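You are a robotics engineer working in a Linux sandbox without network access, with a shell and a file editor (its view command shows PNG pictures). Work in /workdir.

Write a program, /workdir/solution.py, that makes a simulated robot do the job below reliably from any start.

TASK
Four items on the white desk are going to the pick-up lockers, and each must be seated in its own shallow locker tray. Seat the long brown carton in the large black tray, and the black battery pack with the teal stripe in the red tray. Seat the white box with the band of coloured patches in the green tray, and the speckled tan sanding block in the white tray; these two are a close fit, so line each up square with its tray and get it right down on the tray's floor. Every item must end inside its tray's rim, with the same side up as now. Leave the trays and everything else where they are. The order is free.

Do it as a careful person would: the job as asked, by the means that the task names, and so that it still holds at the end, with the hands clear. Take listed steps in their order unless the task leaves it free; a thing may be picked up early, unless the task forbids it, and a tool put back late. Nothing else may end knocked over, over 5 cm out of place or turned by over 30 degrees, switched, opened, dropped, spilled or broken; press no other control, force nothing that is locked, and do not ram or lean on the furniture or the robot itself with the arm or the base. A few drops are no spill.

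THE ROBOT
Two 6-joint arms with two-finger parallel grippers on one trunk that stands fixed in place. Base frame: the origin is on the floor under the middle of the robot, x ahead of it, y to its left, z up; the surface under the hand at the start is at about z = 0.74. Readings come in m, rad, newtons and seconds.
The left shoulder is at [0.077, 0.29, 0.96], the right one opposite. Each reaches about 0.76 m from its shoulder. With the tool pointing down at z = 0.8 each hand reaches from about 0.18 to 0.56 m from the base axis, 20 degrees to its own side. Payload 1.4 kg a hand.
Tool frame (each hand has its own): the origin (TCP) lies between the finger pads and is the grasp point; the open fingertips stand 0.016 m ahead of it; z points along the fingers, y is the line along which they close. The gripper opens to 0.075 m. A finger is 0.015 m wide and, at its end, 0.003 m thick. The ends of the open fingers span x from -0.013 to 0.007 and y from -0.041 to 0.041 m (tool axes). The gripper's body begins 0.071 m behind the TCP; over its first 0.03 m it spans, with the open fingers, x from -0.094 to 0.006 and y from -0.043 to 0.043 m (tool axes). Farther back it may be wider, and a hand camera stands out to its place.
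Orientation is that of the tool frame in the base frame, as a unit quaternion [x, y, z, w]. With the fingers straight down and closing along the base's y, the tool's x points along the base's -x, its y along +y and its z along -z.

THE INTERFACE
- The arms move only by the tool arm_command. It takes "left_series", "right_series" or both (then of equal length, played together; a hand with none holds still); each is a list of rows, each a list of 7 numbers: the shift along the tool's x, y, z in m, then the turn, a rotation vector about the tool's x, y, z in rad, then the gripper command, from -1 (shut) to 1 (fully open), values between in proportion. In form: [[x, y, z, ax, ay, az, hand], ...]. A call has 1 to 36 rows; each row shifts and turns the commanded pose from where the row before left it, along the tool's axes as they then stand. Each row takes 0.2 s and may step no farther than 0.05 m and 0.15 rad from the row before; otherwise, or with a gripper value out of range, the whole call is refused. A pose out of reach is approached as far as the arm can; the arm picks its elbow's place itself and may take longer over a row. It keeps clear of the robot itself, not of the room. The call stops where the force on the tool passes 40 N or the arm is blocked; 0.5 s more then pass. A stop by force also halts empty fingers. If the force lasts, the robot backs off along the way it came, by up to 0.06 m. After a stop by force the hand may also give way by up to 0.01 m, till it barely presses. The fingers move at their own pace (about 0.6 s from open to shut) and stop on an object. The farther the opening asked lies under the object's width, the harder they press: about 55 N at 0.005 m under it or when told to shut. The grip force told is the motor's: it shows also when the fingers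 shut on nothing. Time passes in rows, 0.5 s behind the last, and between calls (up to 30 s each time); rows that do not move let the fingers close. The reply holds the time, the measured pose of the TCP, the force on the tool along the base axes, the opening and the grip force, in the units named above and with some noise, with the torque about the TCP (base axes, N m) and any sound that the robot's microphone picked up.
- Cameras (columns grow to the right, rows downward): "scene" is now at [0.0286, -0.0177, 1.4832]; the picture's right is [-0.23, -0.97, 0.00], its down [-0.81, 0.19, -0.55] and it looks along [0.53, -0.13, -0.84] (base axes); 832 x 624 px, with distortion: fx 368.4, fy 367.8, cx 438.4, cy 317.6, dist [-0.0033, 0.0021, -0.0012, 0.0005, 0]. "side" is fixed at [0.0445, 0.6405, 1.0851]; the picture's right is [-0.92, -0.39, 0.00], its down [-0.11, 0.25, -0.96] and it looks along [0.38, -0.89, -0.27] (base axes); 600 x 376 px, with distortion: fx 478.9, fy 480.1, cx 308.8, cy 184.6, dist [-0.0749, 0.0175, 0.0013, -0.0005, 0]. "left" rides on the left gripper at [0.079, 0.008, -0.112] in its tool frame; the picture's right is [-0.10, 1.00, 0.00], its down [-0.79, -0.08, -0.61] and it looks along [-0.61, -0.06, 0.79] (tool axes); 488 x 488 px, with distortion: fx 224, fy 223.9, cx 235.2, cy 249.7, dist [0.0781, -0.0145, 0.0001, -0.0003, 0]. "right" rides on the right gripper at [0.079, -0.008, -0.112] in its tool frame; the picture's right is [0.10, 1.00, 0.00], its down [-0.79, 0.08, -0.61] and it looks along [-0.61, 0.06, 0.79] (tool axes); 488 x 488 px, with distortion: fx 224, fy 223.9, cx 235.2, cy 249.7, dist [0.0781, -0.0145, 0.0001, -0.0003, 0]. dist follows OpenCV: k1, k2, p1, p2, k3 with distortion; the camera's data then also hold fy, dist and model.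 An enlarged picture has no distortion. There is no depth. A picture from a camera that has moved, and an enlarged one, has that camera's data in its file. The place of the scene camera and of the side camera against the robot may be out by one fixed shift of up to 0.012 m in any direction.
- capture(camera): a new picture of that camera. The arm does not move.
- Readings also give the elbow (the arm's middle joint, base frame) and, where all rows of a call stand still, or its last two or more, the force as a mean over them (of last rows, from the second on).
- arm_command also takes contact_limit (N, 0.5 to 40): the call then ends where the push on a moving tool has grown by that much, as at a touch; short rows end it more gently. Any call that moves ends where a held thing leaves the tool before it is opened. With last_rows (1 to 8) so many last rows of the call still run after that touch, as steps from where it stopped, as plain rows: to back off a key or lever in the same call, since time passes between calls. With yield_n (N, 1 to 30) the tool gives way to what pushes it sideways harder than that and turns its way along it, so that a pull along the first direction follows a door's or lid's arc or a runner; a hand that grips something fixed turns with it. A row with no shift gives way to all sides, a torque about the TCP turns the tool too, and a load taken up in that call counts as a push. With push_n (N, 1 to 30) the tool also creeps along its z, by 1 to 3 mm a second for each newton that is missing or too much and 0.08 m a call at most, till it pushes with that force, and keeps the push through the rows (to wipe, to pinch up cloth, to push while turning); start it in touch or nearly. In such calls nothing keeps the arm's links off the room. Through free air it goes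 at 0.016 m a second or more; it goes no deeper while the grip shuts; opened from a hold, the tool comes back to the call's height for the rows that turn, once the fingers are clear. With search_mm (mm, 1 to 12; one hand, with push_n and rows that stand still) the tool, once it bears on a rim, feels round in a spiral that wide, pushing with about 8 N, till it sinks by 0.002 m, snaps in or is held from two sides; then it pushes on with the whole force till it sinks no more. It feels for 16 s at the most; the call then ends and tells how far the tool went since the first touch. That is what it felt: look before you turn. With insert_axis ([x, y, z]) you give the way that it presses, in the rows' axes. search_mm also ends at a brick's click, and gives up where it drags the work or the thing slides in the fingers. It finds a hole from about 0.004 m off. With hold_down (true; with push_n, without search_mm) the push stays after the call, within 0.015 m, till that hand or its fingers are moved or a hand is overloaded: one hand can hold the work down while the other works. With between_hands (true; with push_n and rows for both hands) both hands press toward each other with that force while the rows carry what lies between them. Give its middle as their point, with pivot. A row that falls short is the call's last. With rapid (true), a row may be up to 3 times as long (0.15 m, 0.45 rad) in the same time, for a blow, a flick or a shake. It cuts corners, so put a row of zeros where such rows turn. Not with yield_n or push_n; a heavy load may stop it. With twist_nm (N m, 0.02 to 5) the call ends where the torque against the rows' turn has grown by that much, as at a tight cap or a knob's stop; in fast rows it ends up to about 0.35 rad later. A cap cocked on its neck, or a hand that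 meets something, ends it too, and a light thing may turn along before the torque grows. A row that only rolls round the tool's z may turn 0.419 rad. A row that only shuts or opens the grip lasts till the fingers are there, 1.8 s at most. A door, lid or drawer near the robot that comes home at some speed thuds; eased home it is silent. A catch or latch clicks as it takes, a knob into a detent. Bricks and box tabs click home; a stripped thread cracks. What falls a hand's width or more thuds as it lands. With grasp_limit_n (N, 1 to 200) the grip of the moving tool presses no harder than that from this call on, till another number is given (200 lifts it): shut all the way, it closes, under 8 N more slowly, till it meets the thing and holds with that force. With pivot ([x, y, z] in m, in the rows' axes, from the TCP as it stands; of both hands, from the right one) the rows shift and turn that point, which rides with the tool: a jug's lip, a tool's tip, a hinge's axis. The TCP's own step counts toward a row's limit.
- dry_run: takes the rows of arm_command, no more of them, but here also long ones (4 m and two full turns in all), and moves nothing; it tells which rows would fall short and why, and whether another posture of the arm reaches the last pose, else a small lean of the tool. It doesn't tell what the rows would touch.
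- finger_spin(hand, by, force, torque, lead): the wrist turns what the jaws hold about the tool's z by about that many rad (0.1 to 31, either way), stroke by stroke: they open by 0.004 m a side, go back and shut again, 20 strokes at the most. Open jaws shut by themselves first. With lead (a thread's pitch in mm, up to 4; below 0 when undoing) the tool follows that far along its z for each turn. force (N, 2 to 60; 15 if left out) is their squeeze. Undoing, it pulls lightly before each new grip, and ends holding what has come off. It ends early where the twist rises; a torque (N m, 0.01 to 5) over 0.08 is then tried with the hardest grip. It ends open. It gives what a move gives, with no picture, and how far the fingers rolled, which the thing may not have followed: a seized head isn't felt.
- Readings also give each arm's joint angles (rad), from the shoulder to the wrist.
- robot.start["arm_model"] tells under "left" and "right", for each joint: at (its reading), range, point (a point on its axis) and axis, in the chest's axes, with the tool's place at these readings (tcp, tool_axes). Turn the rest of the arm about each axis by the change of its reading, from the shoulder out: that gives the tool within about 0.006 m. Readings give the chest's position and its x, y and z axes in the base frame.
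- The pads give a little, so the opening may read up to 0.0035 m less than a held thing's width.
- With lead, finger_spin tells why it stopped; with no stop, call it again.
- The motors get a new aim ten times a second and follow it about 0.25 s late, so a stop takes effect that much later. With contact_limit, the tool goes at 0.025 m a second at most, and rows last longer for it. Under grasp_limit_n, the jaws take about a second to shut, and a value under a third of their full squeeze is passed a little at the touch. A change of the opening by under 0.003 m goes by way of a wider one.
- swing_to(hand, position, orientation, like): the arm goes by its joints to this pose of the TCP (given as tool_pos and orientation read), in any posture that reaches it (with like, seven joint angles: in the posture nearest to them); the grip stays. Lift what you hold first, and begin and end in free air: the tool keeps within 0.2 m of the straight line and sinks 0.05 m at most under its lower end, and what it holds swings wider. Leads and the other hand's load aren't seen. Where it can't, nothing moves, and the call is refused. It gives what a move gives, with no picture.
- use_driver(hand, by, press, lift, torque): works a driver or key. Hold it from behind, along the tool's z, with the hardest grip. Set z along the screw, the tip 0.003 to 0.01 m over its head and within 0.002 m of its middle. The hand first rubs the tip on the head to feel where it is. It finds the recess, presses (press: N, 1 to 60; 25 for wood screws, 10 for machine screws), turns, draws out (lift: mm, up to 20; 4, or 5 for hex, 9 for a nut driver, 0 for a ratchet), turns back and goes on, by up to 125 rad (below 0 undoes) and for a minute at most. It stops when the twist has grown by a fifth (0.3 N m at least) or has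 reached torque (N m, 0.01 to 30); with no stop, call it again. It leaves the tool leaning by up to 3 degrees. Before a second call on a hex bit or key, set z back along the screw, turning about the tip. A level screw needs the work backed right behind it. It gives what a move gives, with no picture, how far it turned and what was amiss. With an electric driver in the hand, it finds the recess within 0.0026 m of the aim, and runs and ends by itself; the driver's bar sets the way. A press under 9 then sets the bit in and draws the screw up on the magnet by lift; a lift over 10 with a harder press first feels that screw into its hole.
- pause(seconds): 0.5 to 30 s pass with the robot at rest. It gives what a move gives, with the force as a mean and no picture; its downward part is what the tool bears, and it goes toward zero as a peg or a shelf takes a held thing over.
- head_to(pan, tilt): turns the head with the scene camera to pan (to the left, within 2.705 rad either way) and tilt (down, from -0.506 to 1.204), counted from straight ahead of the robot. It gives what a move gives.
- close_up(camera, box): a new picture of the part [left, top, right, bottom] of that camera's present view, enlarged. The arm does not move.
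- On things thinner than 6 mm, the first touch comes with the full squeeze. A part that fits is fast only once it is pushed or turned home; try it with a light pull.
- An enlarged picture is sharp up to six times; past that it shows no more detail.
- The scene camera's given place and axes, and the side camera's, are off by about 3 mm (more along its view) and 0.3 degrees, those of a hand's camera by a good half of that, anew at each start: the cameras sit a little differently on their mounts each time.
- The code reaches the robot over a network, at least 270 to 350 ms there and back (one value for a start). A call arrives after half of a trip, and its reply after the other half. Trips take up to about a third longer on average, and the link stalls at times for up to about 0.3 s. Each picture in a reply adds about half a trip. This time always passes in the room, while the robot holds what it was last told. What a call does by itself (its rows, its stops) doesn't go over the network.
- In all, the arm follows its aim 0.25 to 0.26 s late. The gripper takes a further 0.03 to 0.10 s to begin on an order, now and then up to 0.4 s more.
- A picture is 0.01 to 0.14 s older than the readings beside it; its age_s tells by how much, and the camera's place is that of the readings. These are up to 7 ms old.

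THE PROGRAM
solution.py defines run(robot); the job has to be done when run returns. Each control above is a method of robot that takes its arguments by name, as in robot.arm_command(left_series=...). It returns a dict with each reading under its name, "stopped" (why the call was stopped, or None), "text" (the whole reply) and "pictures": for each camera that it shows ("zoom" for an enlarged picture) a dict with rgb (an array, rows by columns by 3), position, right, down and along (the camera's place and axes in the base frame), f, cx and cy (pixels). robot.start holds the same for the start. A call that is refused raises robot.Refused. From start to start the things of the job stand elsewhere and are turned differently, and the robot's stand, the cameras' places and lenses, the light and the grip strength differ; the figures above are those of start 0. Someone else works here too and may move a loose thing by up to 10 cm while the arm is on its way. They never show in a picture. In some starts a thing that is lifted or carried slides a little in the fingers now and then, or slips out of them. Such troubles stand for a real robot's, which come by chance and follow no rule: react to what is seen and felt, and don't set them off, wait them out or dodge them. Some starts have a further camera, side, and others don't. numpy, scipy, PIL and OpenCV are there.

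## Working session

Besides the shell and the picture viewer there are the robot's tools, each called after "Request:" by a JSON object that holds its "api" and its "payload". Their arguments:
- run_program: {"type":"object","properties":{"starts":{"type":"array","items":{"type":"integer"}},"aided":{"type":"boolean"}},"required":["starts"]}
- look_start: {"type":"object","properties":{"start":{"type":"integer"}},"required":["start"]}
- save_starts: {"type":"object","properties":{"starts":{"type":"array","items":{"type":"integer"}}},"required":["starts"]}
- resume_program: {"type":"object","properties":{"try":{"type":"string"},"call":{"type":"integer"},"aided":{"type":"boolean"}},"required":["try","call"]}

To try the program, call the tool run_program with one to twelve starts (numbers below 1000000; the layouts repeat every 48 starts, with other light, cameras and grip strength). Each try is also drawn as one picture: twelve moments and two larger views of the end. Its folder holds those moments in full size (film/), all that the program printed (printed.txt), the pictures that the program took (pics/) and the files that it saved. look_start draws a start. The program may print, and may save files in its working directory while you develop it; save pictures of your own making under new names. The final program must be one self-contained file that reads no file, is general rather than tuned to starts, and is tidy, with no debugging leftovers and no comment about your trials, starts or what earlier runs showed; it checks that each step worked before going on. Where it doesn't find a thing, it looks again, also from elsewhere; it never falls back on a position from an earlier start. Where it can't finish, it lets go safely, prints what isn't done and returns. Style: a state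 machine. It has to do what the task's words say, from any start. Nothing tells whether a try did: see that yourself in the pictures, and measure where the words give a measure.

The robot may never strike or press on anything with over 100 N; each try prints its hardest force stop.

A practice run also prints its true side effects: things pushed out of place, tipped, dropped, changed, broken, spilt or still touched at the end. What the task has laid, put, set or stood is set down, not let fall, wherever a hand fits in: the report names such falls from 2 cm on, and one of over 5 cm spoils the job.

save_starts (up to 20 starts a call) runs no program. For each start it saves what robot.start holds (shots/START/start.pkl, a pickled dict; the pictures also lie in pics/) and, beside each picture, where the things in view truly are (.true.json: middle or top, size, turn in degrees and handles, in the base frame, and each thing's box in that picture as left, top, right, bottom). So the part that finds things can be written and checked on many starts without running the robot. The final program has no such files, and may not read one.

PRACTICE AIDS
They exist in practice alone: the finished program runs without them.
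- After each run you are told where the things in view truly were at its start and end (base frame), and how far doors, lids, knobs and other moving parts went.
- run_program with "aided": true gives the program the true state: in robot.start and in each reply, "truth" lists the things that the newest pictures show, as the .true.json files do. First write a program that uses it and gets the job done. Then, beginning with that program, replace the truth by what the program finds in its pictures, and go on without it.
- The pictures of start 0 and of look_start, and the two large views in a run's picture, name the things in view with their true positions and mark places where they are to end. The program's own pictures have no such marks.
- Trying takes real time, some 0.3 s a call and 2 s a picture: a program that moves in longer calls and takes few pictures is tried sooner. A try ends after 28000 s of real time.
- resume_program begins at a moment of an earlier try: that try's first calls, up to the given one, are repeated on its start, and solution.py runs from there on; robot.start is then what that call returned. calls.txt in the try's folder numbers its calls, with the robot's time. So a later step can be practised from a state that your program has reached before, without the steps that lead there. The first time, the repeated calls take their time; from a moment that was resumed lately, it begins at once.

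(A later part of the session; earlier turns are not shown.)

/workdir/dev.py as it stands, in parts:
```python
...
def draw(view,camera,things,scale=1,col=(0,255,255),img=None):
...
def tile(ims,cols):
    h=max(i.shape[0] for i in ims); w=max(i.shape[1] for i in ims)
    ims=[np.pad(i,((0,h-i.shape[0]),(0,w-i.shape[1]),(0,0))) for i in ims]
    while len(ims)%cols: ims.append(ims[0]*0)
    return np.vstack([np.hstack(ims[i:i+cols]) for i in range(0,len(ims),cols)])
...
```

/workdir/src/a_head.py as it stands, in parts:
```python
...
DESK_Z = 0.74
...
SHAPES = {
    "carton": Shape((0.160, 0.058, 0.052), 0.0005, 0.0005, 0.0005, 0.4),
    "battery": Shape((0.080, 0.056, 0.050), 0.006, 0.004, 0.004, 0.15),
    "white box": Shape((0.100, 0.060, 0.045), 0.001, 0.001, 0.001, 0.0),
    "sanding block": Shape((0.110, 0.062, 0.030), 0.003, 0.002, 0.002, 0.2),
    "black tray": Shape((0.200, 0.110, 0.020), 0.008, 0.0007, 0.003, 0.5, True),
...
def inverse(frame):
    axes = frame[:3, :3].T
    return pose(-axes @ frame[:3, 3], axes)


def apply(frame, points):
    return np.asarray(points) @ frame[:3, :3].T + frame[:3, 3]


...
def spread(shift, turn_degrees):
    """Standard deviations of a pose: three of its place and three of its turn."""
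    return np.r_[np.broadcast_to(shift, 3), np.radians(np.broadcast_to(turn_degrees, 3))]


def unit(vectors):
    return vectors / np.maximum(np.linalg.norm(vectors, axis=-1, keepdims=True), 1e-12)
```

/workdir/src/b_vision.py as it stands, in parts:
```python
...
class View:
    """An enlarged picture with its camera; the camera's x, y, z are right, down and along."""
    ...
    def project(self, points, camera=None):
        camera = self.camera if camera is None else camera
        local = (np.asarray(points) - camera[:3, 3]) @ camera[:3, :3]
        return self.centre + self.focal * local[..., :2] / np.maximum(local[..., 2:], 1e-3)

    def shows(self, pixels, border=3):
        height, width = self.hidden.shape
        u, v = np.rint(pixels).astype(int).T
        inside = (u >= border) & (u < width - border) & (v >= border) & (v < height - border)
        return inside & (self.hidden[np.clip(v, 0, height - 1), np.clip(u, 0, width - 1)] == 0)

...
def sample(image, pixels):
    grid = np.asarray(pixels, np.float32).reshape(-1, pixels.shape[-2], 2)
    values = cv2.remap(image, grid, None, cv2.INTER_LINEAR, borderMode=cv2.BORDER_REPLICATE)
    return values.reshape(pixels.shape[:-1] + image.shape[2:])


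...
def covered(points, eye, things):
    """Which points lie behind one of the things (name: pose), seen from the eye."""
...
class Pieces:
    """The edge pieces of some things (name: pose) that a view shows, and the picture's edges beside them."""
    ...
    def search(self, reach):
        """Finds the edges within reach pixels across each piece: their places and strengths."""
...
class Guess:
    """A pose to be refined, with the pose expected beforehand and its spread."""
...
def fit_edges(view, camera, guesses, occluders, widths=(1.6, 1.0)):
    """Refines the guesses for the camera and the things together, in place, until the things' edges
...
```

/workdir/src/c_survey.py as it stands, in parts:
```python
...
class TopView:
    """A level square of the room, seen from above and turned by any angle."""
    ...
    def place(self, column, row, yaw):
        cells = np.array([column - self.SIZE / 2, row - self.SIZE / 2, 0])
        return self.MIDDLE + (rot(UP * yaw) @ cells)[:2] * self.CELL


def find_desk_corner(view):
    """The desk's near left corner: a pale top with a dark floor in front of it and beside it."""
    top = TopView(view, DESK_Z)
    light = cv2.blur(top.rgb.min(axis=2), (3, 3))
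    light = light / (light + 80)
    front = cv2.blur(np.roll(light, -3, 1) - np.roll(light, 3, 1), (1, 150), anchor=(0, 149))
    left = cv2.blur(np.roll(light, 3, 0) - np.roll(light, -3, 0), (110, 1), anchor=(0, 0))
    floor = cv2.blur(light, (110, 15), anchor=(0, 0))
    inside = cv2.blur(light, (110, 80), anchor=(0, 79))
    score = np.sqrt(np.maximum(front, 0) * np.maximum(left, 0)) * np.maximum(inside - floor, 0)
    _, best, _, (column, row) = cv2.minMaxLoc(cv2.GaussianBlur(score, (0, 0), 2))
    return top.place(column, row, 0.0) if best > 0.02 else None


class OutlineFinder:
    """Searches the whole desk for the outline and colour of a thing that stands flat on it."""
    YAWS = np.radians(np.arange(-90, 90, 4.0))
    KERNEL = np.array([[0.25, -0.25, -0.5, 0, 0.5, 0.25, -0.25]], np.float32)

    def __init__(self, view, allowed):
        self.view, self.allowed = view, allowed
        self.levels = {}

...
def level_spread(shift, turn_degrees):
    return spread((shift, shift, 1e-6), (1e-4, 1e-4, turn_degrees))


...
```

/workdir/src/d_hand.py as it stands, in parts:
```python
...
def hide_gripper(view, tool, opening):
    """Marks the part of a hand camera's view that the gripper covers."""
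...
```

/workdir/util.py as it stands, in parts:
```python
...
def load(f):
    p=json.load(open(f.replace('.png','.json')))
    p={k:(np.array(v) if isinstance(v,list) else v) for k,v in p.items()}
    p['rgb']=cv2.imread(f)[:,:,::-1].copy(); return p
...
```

View /workdir/v/a.png

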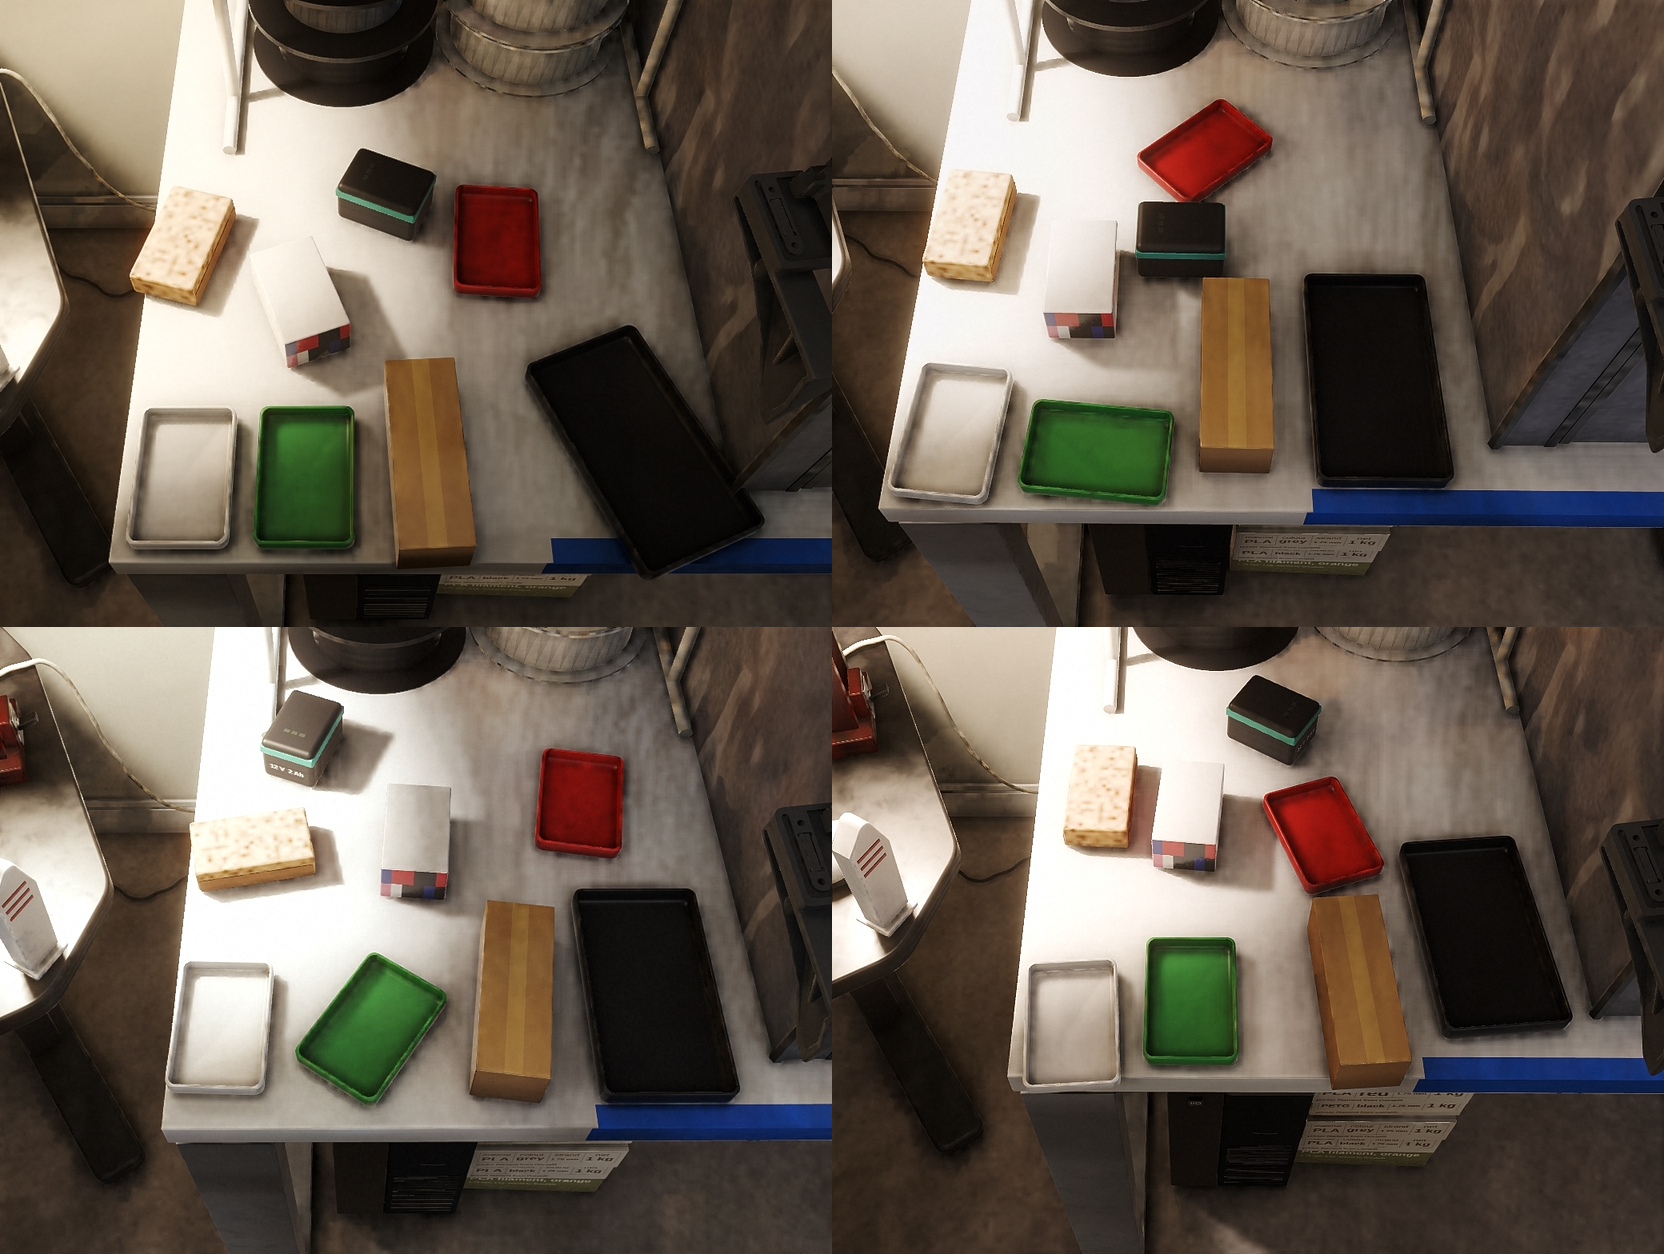

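```bash
cd /workdir && python - <<'EOF'
import re
s=open('src/c_survey.py').read()
a=s.index('def find_desk_corner'); b=s.index('class OutlineFinder')
s=s[:a]+'''def find_desk_corner(view):
    """The desk's near left corner, where the edge between its pale top and the dark floor ends."""
    top = TopView(view, DESK_Z)
    light = cv2.blur(top.rgb.min(axis=2), (3, 3))
    light = light / (light + 80)
    front = cv2.blur(np.roll(light, -3, 1) - np.roll(light, 3, 1), (1, 150), anchor=(0, 149))
    edge = np.maximum(np.roll(light, 3, 0) - np.roll(light, -3, 0), 0)
    left = cv2.blur(edge, (120, 1), anchor=(0, 0))
    ends = cv2.blur(edge, (25, 1), anchor=(0, 0)) - cv2.blur(edge, (25, 1), anchor=(24, 0))
    score = left * np.maximum(ends, 0) * np.sqrt(np.maximum(front, 0))
    _, best, _, (column, row) = cv2.minMaxLoc(cv2.GaussianBlur(score, (0, 0), 2))
    return top.place(column, row, 0.0) if best > 0.005 else None


'''+s[b:]
open('src/c_survey.py','w').write(s)
EOF
cat t3.py; python - <<'EOF'
from dev import *
for s in (0,3,5,7,10,13):
    L=pickle.load(open(f'runs/004_start{s}/log.pkl','rb'))
    print(s,find_desk_corner(View(L[1]['pic'])),find_desk_corner(View(L[2]['pic'])))
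H=pickle.load(open('hand_fits.pkl','rb')); print(type(H),len(H)); k=list(H)[0]; print(k if not isinstance(H,dict) else (k,[type(x) for x in H[k]]))
EOF
```

```text
from dev import *
import sys
def tool_of(rd,h): return pose(rd[h+'_tool_pos'],Rotation.from_quat(rd[h+'_orientation']).as_matrix())
ims=[];out=[]
for s in (0,3,5,7,10,13):
    L=pickle.load(open(f'runs/004_start{s}/log.pkl','rb')); T=shot_truth(s)
    print(s,find_desk_corner(View(L[1]['pic'])))
    for i,l in enumerate(L[3:]):
        h=l['tag']
        if s==3 and h=='right': continue
        truth_poses(l['truth'],T)
        v=View(l['pic']); tool=tool_of(l['read'],h); hide_gripper(v,tool,l['read'][h+'_grip_width'])
        t0=time.time(); dv=spread(.008,3.0)
        cam=seek_camera(v,v.camera,dv,T,{})
        cam=seek_camera(v,cam,spread(.004,1.2),T,{})
        g=Guess(cam,2*dv,v.camera); G={n:Guess(p,level_spread(.0004,.3)) for n,p in T.items()}
        fit_edges(v,g,G,{})
        T2={n:k.pose for n,k in G.items()}
        ms={n:match(v,g.pose,n,p,T2) for n,p in T2.items()}
        tot=sum(m.edges*m.count for m in ms.values())/(1e-9+sum(m.count for m in ms.values()))
        true=g.pose@inverse(v.camera)@tool; e=offset(true,tool)
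        print(' ',h[0],i%7,(e[:3]*1000).round(1),np.degrees(e[3:]).round(1),f'{tot:.2f} n={sum(m.count for m in ms.values()):.0f} t={time.time()-t0:.2f}')
        out.append(dict(s=s,h=h,i=i,cam=g.pose,T=T2,tot=tot,e=e,q=l['read'][h+'_joint angles'],tool=tool))
        if s==int(sys.argv[1]) and i%7 in(1,4,6): ims.append(draw(v,g.pose,T2))
cv2.imwrite('v/a.png',tile(ims,3)); pickle.dump(out,open('hand_fits.pkl','wb'))
0 [0.346 0.348] [0.332 0.348]
3 [0.284 0.25 ] [0.284 0.25 ]
5 [0.436 0.348] [0.424 0.348]
7 [0.412 0.348] [0.4   0.348]
10 [ 0.32  -0.322] [0.29  0.158]
13 [0.244 0.194] [0.244 0.194]
<class 'list'> 77
{'s': 0, 'h': 'left', 'i': 0, 'cam': array([[ 0.0942,  0.81  ,  0.5789,  0.3246],
       [ 0.9951, -0.095 , -0.0291,  0.0942],
       [ 0.0314,  0.5787, -0.8149,  1.0432],
       [ 0.    ,  0.    ,  0.    ,  1.    ]]), 'T': {'carton': array([[-0.9903, -0.1392,  0.    ,  0.3978],
       [ 0.1392, -0.9903, -0.    , -0.114 ],
       [ 0.    , -0.    ,  1.    ,  0.74  ],
       [ 0.    ,  0.    ,  0.    ,  1.    ]]), 'white box': array([[ 1.    , -0.0011, -0.    ,  0.4602],
       [ 0.0011,  1.    , -0.    , -0.0051],
       [ 0.    ,  0.    ,  1.    ,  0.74  ],
       [ 0.    ,  0.    ,  0.    ,  1.    ]]), 'sanding block': array([[ 0.9459,  0.3245,  0.    ,  0.4973],
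       [-0.3245,  0.9459,  0.    ,  0.0891],
       [-0.    , -0.    ,  1.    ,  0.74  ],
       [ 0.    ,  0.    ,  0.    ,  1.    ]]), 'battery': array([[ 0.9925, -0.1219, -0.    ,  0.6268],
       [ 0.1219,  0.9925, -0.    ,  0.0469],
       [ 0.    ,  0.    ,  1.    ,  0.74  ],
       [ 0.    ,  0.    ,  0.    ,  1.    ]]), 'black tray': array([[-0.9986,  0.0523,  0.    ,  0.372 ],
       [-0.0523, -0.9986,  0.    , -0.279 ],
       [ 0.    ,  0.    ,  1.    ,  0.74  ],
       [ 0.    ,  0.    ,  0.    ,  1.    ]]), 'white tray': array([[ 1.    , -0.0005,  0.    ,  0.3199],
       [ 0.0005,  1.    ,  0.    ,  0.0952],
       [-0.    , -0.    ,  1.    ,  0.74  ],
       [ 0.    ,  0.    ,  0.    ,  1.    ]]), 'green tray': array([[ 1.    ,  0.0016, -0.    ,  0.3198],
       [-0.0016,  1.    ,  0.    , -0.0052],
       [ 0.    , -0.    ,  1.    ,  0.74  ],
       [ 0.    ,  0.    ,  0.    ,  1.    ]]), 'red tray': array([[-0.956 , -0.2935,  0.    ,  0.5752],
       [ 0.2935, -0.956 , -0.    , -0.2289],
       [ 0.    ,  0.    ,  1.    ,  0.74  ],
       [ 0.    ,  0.    ,  0.    ,  1.    ]])}, 'tot': 0.6120184722111723, 'e': array([0.0001, 0.0102, 0.0026, 0.0434, 0.0507, 0.0072]), 'q': [0.522, 0.679, 0.0, 1.133, 1.316, 1.571, 0.518], 'tool': array([[-0.9999,  0.002 ,  0.012 ,  0.3989],
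       [ 0.002 ,  1.    , -0.006 ,  0.0804],
       [-0.012 , -0.006 , -0.9999,  0.9246],
       [ 0.    ,  0.    ,  0.    ,  1.    ]])}
```

```bash
cd /workdir && python - <<'EOF'
s=open('src/c_survey.py').read()
a=s.index('def find_desk_corner'); b=s.index('class OutlineFinder')
s=s[:a]+'''def find_desk_corner(view):
    """The desk's near left corner, where the edge between its pale top and the dark floor ends."""
    top = TopView(view, DESK_Z)
    light = cv2.blur(top.rgb.min(axis=2), (3, 3))
    light = light / (light + 80)
    step = np.array([[-1, 0, 0, 0, 0, 0, 1]], np.float32)
    front = cv2.blur(cv2.filter2D(light, -1, step), (1, 200), anchor=(0, 199))
    edge = np.maximum(cv2.filter2D(light, -1, -step.T), 0)
    left = cv2.blur(edge, (120, 1), anchor=(0, 0))
    ends = cv2.blur(edge, (25, 1), anchor=(0, 0)) - cv2.blur(edge, (25, 1), anchor=(24, 0))
    paler = cv2.blur(light, (150, 100), anchor=(0, 99)) - cv2.blur(light, (110, 15), anchor=(0, 0))
    score = left * np.maximum(ends, 0) * np.maximum(paler, 0) * np.sqrt(np.maximum(front, 0))
    _, best, _, (column, row) = cv2.minMaxLoc(cv2.GaussianBlur(score, (0, 0), 2))
    return top.place(column, row, 0.0) if best > 0.0005 else None


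'''+s[b:]
open('src/c_survey.py','w').write(s)
EOF
python - <<'EOF'
from dev import *
import cv2
orig=cv2.minMaxLoc
def spy(a):
    r=orig(a); b=a.copy(); cv2.circle(b,r[3],12,0,-1); print('   best %.4f second %.4f'%(r[1],b.max()),end=' '); return r
cv2.minMaxLoc=spy
for s in (0,3,5,7,10,13):
    L=pickle.load(open(f'runs/004_start{s}/log.pkl','rb'))
    print(s,find_desk_corner(View(L[1]['pic'])),find_desk_corner(View(L[2]['pic'])))
H=pickle.load(open('hand_fits.pkl','rb'))
for h in H:
    if h['s'] in(0,7,10): print(h['s'],h['h'][0],h['i'],np.round(h['q'],2)[[0,1,3,4,5,6]],(h['e'][:3]*1000).round(0),np.degrees(h['e'][3:]).round(1),round(h['tot'],2))
EOF
```

```text
   best 0.0058 second 0.0033    best 0.0059 second 0.0029 0 [0.238 0.15 ] [0.24 0.15]
   best 0.0178 second 0.0092    best 0.0189 second 0.0089 3 [0.286 0.25 ] [0.286 0.25 ]
   best 0.0055 second 0.0015    best 0.0056 second 0.0019 5 [0.332 0.15 ] [0.332 0.15 ]
   best 0.0071 second 0.0012    best 0.0076 second 0.0015 7 [0.306 0.154] [0.306 0.154]
   best 0.0092 second 0.0063    best 0.0074 second 0.0023 10 [ 0.32  -0.322] [0.292 0.158]
   best 0.0099 second 0.0034    best 0.0088 second 0.0039 13 [0.246 0.196] [0.246 0.196]
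0 l 0 [0.52 0.68 1.13 1.32 1.57 0.52] [ 0. 10.  3.] [2.5 2.9 0.4] 0.61
0 l 1 [0.47 1.25 0.36 1.39 1.57 0.46] [ 10. -17.   5.] [ 0.4 -3.3 -2.6] 0.19
0 l 2 [0.42 1.05 0.8  1.39 1.58 1.11] [3. 6. 6.] [ 1.4  1.2 -0. ] 0.62
0 l 3 [0.45 1.15 0.56 1.37 1.59 0.55] [-2. 15. -1.] [1.6 2.8 0.4] 0.67
0 l 4 [0.58 0.67 1.41 1.24 1.56 0.56] [18. -2. 17.] [ 1.3 -1.4  0.4] 0.61
0 l 5 [0.5  1.17 0.44 1.07 1.63 0.14] [-5.  2. 11.] [-5.6 -4.4 -2.5] 0.22
0 l 6 [0.47 0.98 0.94 0.59 1.59 0.03] [10.  8. -4.] [ 1.9  3.5 -0.4] 0.67
0 r 7 [0.52 0.67 1.14 1.31 1.57 0.51] [ 1.  0. -2.] [ 1.  -1.5 -1.1] 0.59
0 r 8 [0.47 1.29 0.32 1.56 1.57 0.47] [8. 6. 6.] [ 1.9 -3.1 -1.1] 0.64
0 r 9 [0.48 1.28 0.34 1.53 1.57 0.26] [ 1.  0. -3.] [ 0.8 -1.2 -1.3] 0.65
0 r 10 [0.42 0.98 0.91 1.25 1.57 1.28] [ 1.  1. -2.] [ 0.9 -0.9 -0.9] 0.63
0 r 11 [0.57 0.66 1.46 1.02 1.57 0.58] [-0.  0. -3.] [ 0.9 -1.5 -1.2] 0.62
0 r 12 [0.5  1.23 0.28 1.16 1.63 0.13] [2. 3. 3.] [ 1.4 -0.6 -0.3] 0.7
0 r 13 [0.47 0.98 0.97 0.55 1.59 0.02] [-2.  2.  1.] [ 0.8 -0.7 -0.2] 0.66
7 l 0 [0.52 0.67 1.15 1.3  1.57 0.52] [-0. -3. -1.] [ 0.3 -1.4 -1.2] 0.63
7 l 1 [0.47 1.26 0.37 1.53 1.57 0.47] [ 2. -3. -1.] [-0.  -1.1 -1.6] 0.62
7 l 2 [0.42 1.04 0.81 1.3  1.57 1.11] [-1. -2. -1.] [ 0.3 -1.2 -1.5] 0.6
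7 l 3 [0.49 1.26 0.35 1.52 1.57 0.08] [ 2. -1. -1.] [ 0.4 -0.8 -1.2] 0.66
7 l 4 [0.57 0.66 1.46 1.02 1.57 0.56] [ 1. -1. -2.] [ 0.3 -0.9 -1.4] 0.6
7 l 5 [0.5  1.23 0.3  1.15 1.63 0.14] [ 2. -4.  1.] [ 1.1 -0.4 -1.6] 0.61
7 l 6 [0.47 0.96 0.98 0.55 1.6  0.02] [-0. -3.  0.] [ 1.4 -0.6 -1.6] 0.57
7 r 7 [0.52 0.68 1.14 1.32 1.57 0.51] [-0. -1.  3.] [-1.2 -0.5 -2.4] 0.62
7 r 8 [0.47 1.26 0.36 1.52 1.57 0.47] [-2.  1.  2.] [-1.1 -0.3 -2.2] 0.55
7 r 9 [0.49 1.28 0.32 1.54 1.57 0.09] [-2. -3.  3.] [-1.2 -0.2 -2.5] 0.58
7 r 10 [0.42 0.98 0.91 1.26 1.57 1.28] [-0.  2.  3.] [-0.8 -0.3 -2.3] 0.55
7 r 11 [0.57 0.66 1.45 1.03 1.57 0.59] [-1. -2.  2.] [-1.  -0.6 -2.6] 0.61
7 r 12 [0.5  1.23 0.32 1.13 1.63 0.14] [-6.  0.  1.] [-0.3  0.2 -2.5] 0.58
7 r 13 [0.47 0.95 0.97 0.56 1.6  0.02] [-7.  0. -2.] [ 0.1  0.2 -2.3] 0.67
10 l 0 [0.52 0.68 1.12 1.33 1.58 0.52] [1. 1. 4.] [ 1.2 -1.8  1.2] 0.58
10 l 1 [0.47 1.26 0.34 1.54 1.56 0.47] [ 1. -2. -0.] [ 1.3 -2.1  0.9] 0.59
10 l 2 [0.42 1.05 0.79 1.31 1.57 1.1 ] [-2. -3.  0.] [ 2.  -2.5  1.2] 0.68
10 l 3 [ 0.53  1.23  0.41  1.5   1.57 -0.33] [-1. -0.  2.] [ 1.4 -2.5  1.6] 0.61
10 l 4 [0.57 0.67 1.45 1.02 1.57 0.57] [-1. -0.  1.] [ 1.5 -3.1  1.6] 0.62
10 l 5 [0.5  1.23 0.34 1.15 1.63 0.14] [ 2. -5. 15.] [-0.3 -3.2  1.7] 0.64
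10 l 6 [0.47 0.94 0.99 0.52 1.6  0.02] [-9.  1. -1.] [ 0.7 -0.6  1.8] 0.66
10 r 7 [0.52 0.68 1.12 1.33 1.58 0.51] [ 0.  0. -2.] [ 0.4 -0.9 -1. ] 0.6
10 r 8 [0.47 1.29 0.33 1.55 1.57 0.47] [3. 3. 1.] [ 0.9 -1.6 -0.8] 0.58
10 r 9 [0.48 1.28 0.32 1.54 1.57 0.26] [ 1. -0. -2.] [ 0.2 -0.5 -1.2] 0.59
10 r 10 [0.42 0.99 0.92 1.25 1.57 1.27] [ 0.  1. -3.] [ 0.3 -0.4 -0.8] 0.59
10 r 11 [0.57 0.66 1.45 1.02 1.58 0.59] [ 0. -0. -2.] [ 0.4 -0.8 -1.2] 0.61
10 r 12 [0.5  1.24 0.3  1.16 1.63 0.13] [-0.  3.  2.] [ 0.2  0.  -0.7] 0.67
10 r 13 [0.47 0.96 0.98 0.55 1.6  0.02] [-3.  1.  0.] [ 0.5 -0.1 -0.4] 0.64
```

```bash
cd /workdir && python - <<'EOF'
s=open('src/c_survey.py').read()
s=s.replace("""    score = left * np.maximum(ends, 0) * np.maximum(paler, 0) * np.sqrt(np.maximum(front, 0))
""","""    score = left * np.maximum(ends, 0) * np.maximum(paler, 0) * np.sqrt(np.maximum(front, 0))
    score *= top.points[..., 1] > -0.1
""")
open('src/c_survey.py','w').write(s)
from dev import *
H=pickle.load(open('hand_fits.pkl','rb'))
def get(s,i):
    h=[h for h in H if h['s']==s and h['i']==i][0]; L=pickle.load(open(f'runs/004_start{s}/log.pkl','rb'))
    return View(L[3+i]['pic']),h
ims=[]
for s,i in((7,1),(10,2),(10,8),(7,13)):
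    v,h=get(s,i); v.rgb=255*(v.rgb/255)**0.6; ims.append(draw(v,h['cam'],h['T'],scale=2)[:700])
cv2.imwrite('v/a.png',tile(ims,2))
EOF
```

```text
(no output)
```

View /workdir/v/a.png

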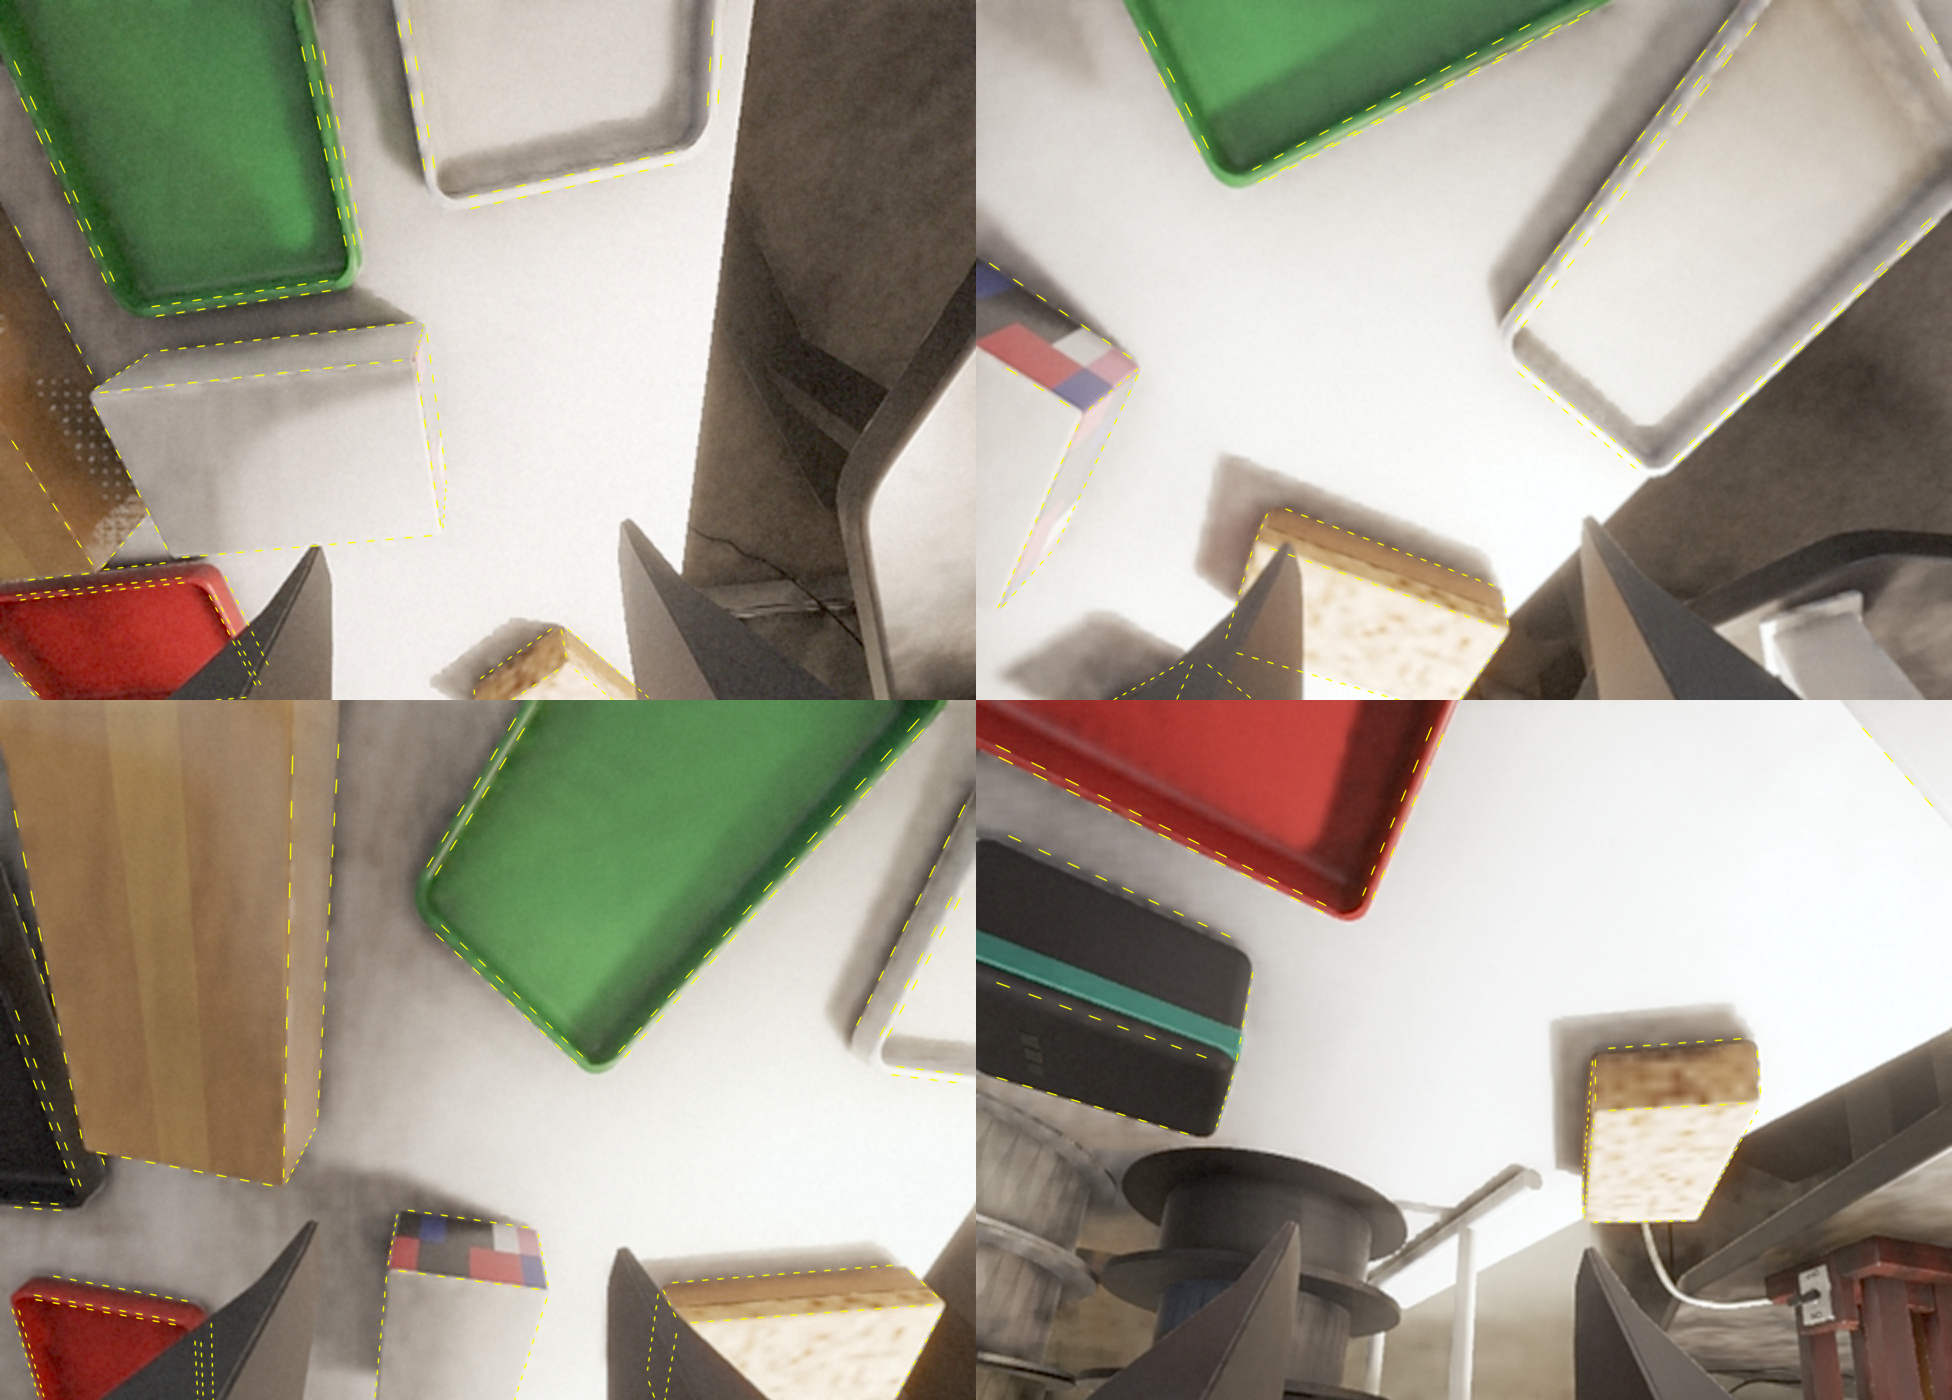

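```bash
cd /workdir && cat > c1.py <<'EOF'
from dev import *
H=pickle.load(open('hand_fits.pkl','rb')); LL={s:pickle.load(open(f'runs/004_start{s}/log.pkl','rb')) for s in (0,3,5,7,10,13)}
res={}; prof={}
for h in H:
    if h['tot']<0.55: continue
    l=LL[h['s']][3+h['i']]; v=View(l['pic']); hide_gripper(v,h['tool'],0.075)
    g=Guess(h['cam'],spread(.01,3)); G={n:Guess(p,level_spread(.0003,.3)) for n,p in h['T'].items()}; fit_edges(v,g,G,{},(1.0,)); cam=g.pose; T={n:k.pose for n,k in G.items()}
    for n,f in T.items():
        P=Pieces(v,cam,{n:f},T)
        if len(P)<4: continue
        P.search(5); w=P.strength*np.exp(-.5*(P.places/2.5)**2); k=w.argmax(1); pl=P.places[np.arange(len(P)),k]; ok=w.max(1)>0.3
        dist=np.linalg.norm(P.world-cam[:3,3],axis=1); mm=pl*dist/v.focal*1000
        Hh=SHAPES[n].size[2]; hw=np.array(SHAPES[n].size[:2])/2
        eye=apply(inverse(f),cam[:3,3]); 
        for p,m,o,d,di in zip(P.points,mm,ok,dist,P.crisp):
            if d>0.3: continue
            inner=SHAPES[n].hollow and np.min(hw-np.abs(p[:2]))>0.002 and p[2]>0.01
            cls='inner' if inner else 'top' if p[2]>Hh-0.002 else 'bottom' if p[2]<0.0035 else 'side'
            ax=np.argmin(hw-np.abs(p[:2])); front=np.sign(p[ax])*(eye[ax]-p[ax])>0
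            res.setdefault((n,cls,'faces' if front else 'away'),[]).append(m if o else np.nan)
        if n in('battery','sanding block','black tray','green tray'):
            for ax in (0,1):
                for sg in(-1,1):
                    c=np.zeros(3); c[ax]=sg*hw[ax]; c[2]=Hh/2
                    if sg*unit(eye-c)[ax]>0.55 and np.linalg.norm(eye-c)<0.26:
                        zs=np.arange(-0.004,Hh+0.004,0.0005); pts=np.zeros((len(zs),9,3)); pts[...,ax]=c[ax]; pts[...,1-ax]=np.linspace(-.6,.6,9)*hw[1-ax]; pts[...,2]=zs[:,None]
                        W=apply(f,pts); px=v.project(W,cam)
                        if v.shows(px.reshape(-1,2)).all() and not covered(W.reshape(-1,3),cam[:3,3],{k:x for k,x in T.items() if k!=n}).any():
                            pr=sample(v.smooth,px).mean(1); d=np.linalg.norm(np.gradient(pr,axis=0),axis=1)
                            pk=[round(zs[i]*1000,1) for i in range(1,len(d)-1) if d[i]>d[i-1] and d[i]>=d[i+1] and d[i]>2.5]
                            prof.setdefault((n,ax),[]).append([float(p) for p in pk])
for k in sorted(res):
    a=np.array(res[k]); print(k,len(a),'found %.2f'%np.mean(~np.isnan(a)),np.nanpercentile(a,[25,50,75]).round(2))
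for k in prof: print(k,prof[k][:7])
EOF
python c1.py 2>&1 | cut -c1-260
```

```text
('battery', 'bottom', 'faces') 212 found 0.91 [-1.11 -0.66 -0.22]
('battery', 'side', 'away') 87 found 0.95 [-0.34 -0.14  0.22]
('battery', 'side', 'faces') 230 found 0.85 [-0.16  0.25  1.06]
('battery', 'top', 'away') 165 found 0.99 [-0.74 -0.42 -0.07]
('battery', 'top', 'faces') 264 found 0.67 [-0.43  0.67  1.71]
('black tray', 'bottom', 'faces') 204 found 0.69 [-0.94 -0.39 -0.06]
('black tray', 'inner', 'away') 14 found 1.00 [1.63 1.84 2.13]
('black tray', 'inner', 'faces') 206 found 0.98 [-0.17  0.11  0.66]
('black tray', 'top', 'away') 15 found 1.00 [-1.14 -1.   -0.69]
('black tray', 'top', 'faces') 208 found 0.79 [-1.37  0.03  0.46]
('carton', 'bottom', 'faces') 387 found 0.99 [-0.15 -0.01  0.15]
('carton', 'side', 'away') 67 found 1.00 [-0.24 -0.14 -0.01]
('carton', 'side', 'faces') 161 found 0.98 [-0.43 -0.16  0.04]
('carton', 'top', 'away') 534 found 1.00 [-0.33 -0.12  0.04]
('carton', 'top', 'faces') 452 found 1.00 [-0.24  0.01  0.25]
('green tray', 'bottom', 'faces') 407 found 1.00 [-1.42 -0.81 -0.21]
('green tray', 'inner', 'away') 648 found 0.94 [0.03 0.45 1.29]
('green tray', 'inner', 'faces') 448 found 0.99 [-0.01  0.3   0.65]
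('green tray', 'top', 'away') 637 found 0.98 [-0.75 -0.26  0.07]
('green tray', 'top', 'faces') 457 found 1.00 [-0.34  0.2   0.85]
('red tray', 'bottom', 'faces') 226 found 0.97 [-1.27 -0.83 -0.39]
('red tray', 'inner', 'away') 214 found 0.91 [0.29 1.34 1.81]
('red tray', 'inner', 'faces') 281 found 0.99 [0.15 0.66 0.98]
('red tray', 'top', 'away') 226 found 0.98 [-1.07 -0.59 -0.05]
('red tray', 'top', 'faces') 269 found 0.99 [-1.06 -0.26  0.62]
('sanding block', 'bottom', 'faces') 389 found 0.87 [-0.82 -0.25  0.28]
('sanding block', 'side', 'away') 60 found 0.98 [0.01 0.16 0.56]
('sanding block', 'side', 'faces') 106 found 0.96 [-0.07  0.48  0.81]
('sanding block', 'top', 'away') 414 found 0.99 [-0.53 -0.15  0.07]
('sanding block', 'top', 'faces') 480 found 0.99 [-0.62 -0.24  0.29]
('white box', 'bottom', 'faces') 608 found 0.95 [-0.38 -0.11  0.11]
('white box', 'side', 'away') 91 found 1.00 [-0.51 -0.11  0.06]
('white box', 'side', 'faces') 431 found 0.99 [-0.45 -0.14  0.11]
('white box', 'top', 'away') 703 found 0.92 [-0.3  -0.09  0.07]
('white box', 'top', 'faces') 690 found 0.98 [-0.18  0.1   0.37]
('white tray', 'bottom', 'faces') 230 found 1.00 [-0.29 -0.16  0.05]
('white tray', 'inner', 'away') 570 found 0.97 [-0.11  0.08  0.44]
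('white tray', 'inner', 'faces') 239 found 0.96 [-0.1   0.12  1.77]
('white tray', 'top', 'away') 570 found 0.97 [-0.25  0.09  0.32]
('white tray', 'top', 'faces') 219 found 1.00 [-0.32 -0.14  0.06]
('battery', 0) [[-3.5, 3.0, 5.5, 16.0, 22.0, 34.5, 44.0, 52.5], [-2.5, 3.0, 5.0, 16.0, 21.5, 34.0, 41.5, 43.5, 51.0], [2.5, 17.0, 23.5, 35.5, 42.5, 45.0, 49.0, 53.0]]
('sanding block', 0) [[-0.5, 5.0, 9.0, 22.5, 30.5], [-1.5, 1.5, 5.0, 7.5, 22.0, 30.0]]
('battery', 1) [[2.0, 6.0, 36.0, 43.0, 45.0, 47.0, 51.0, 52.5], [-2.0, 4.5, 34.0, 43.5]]
```

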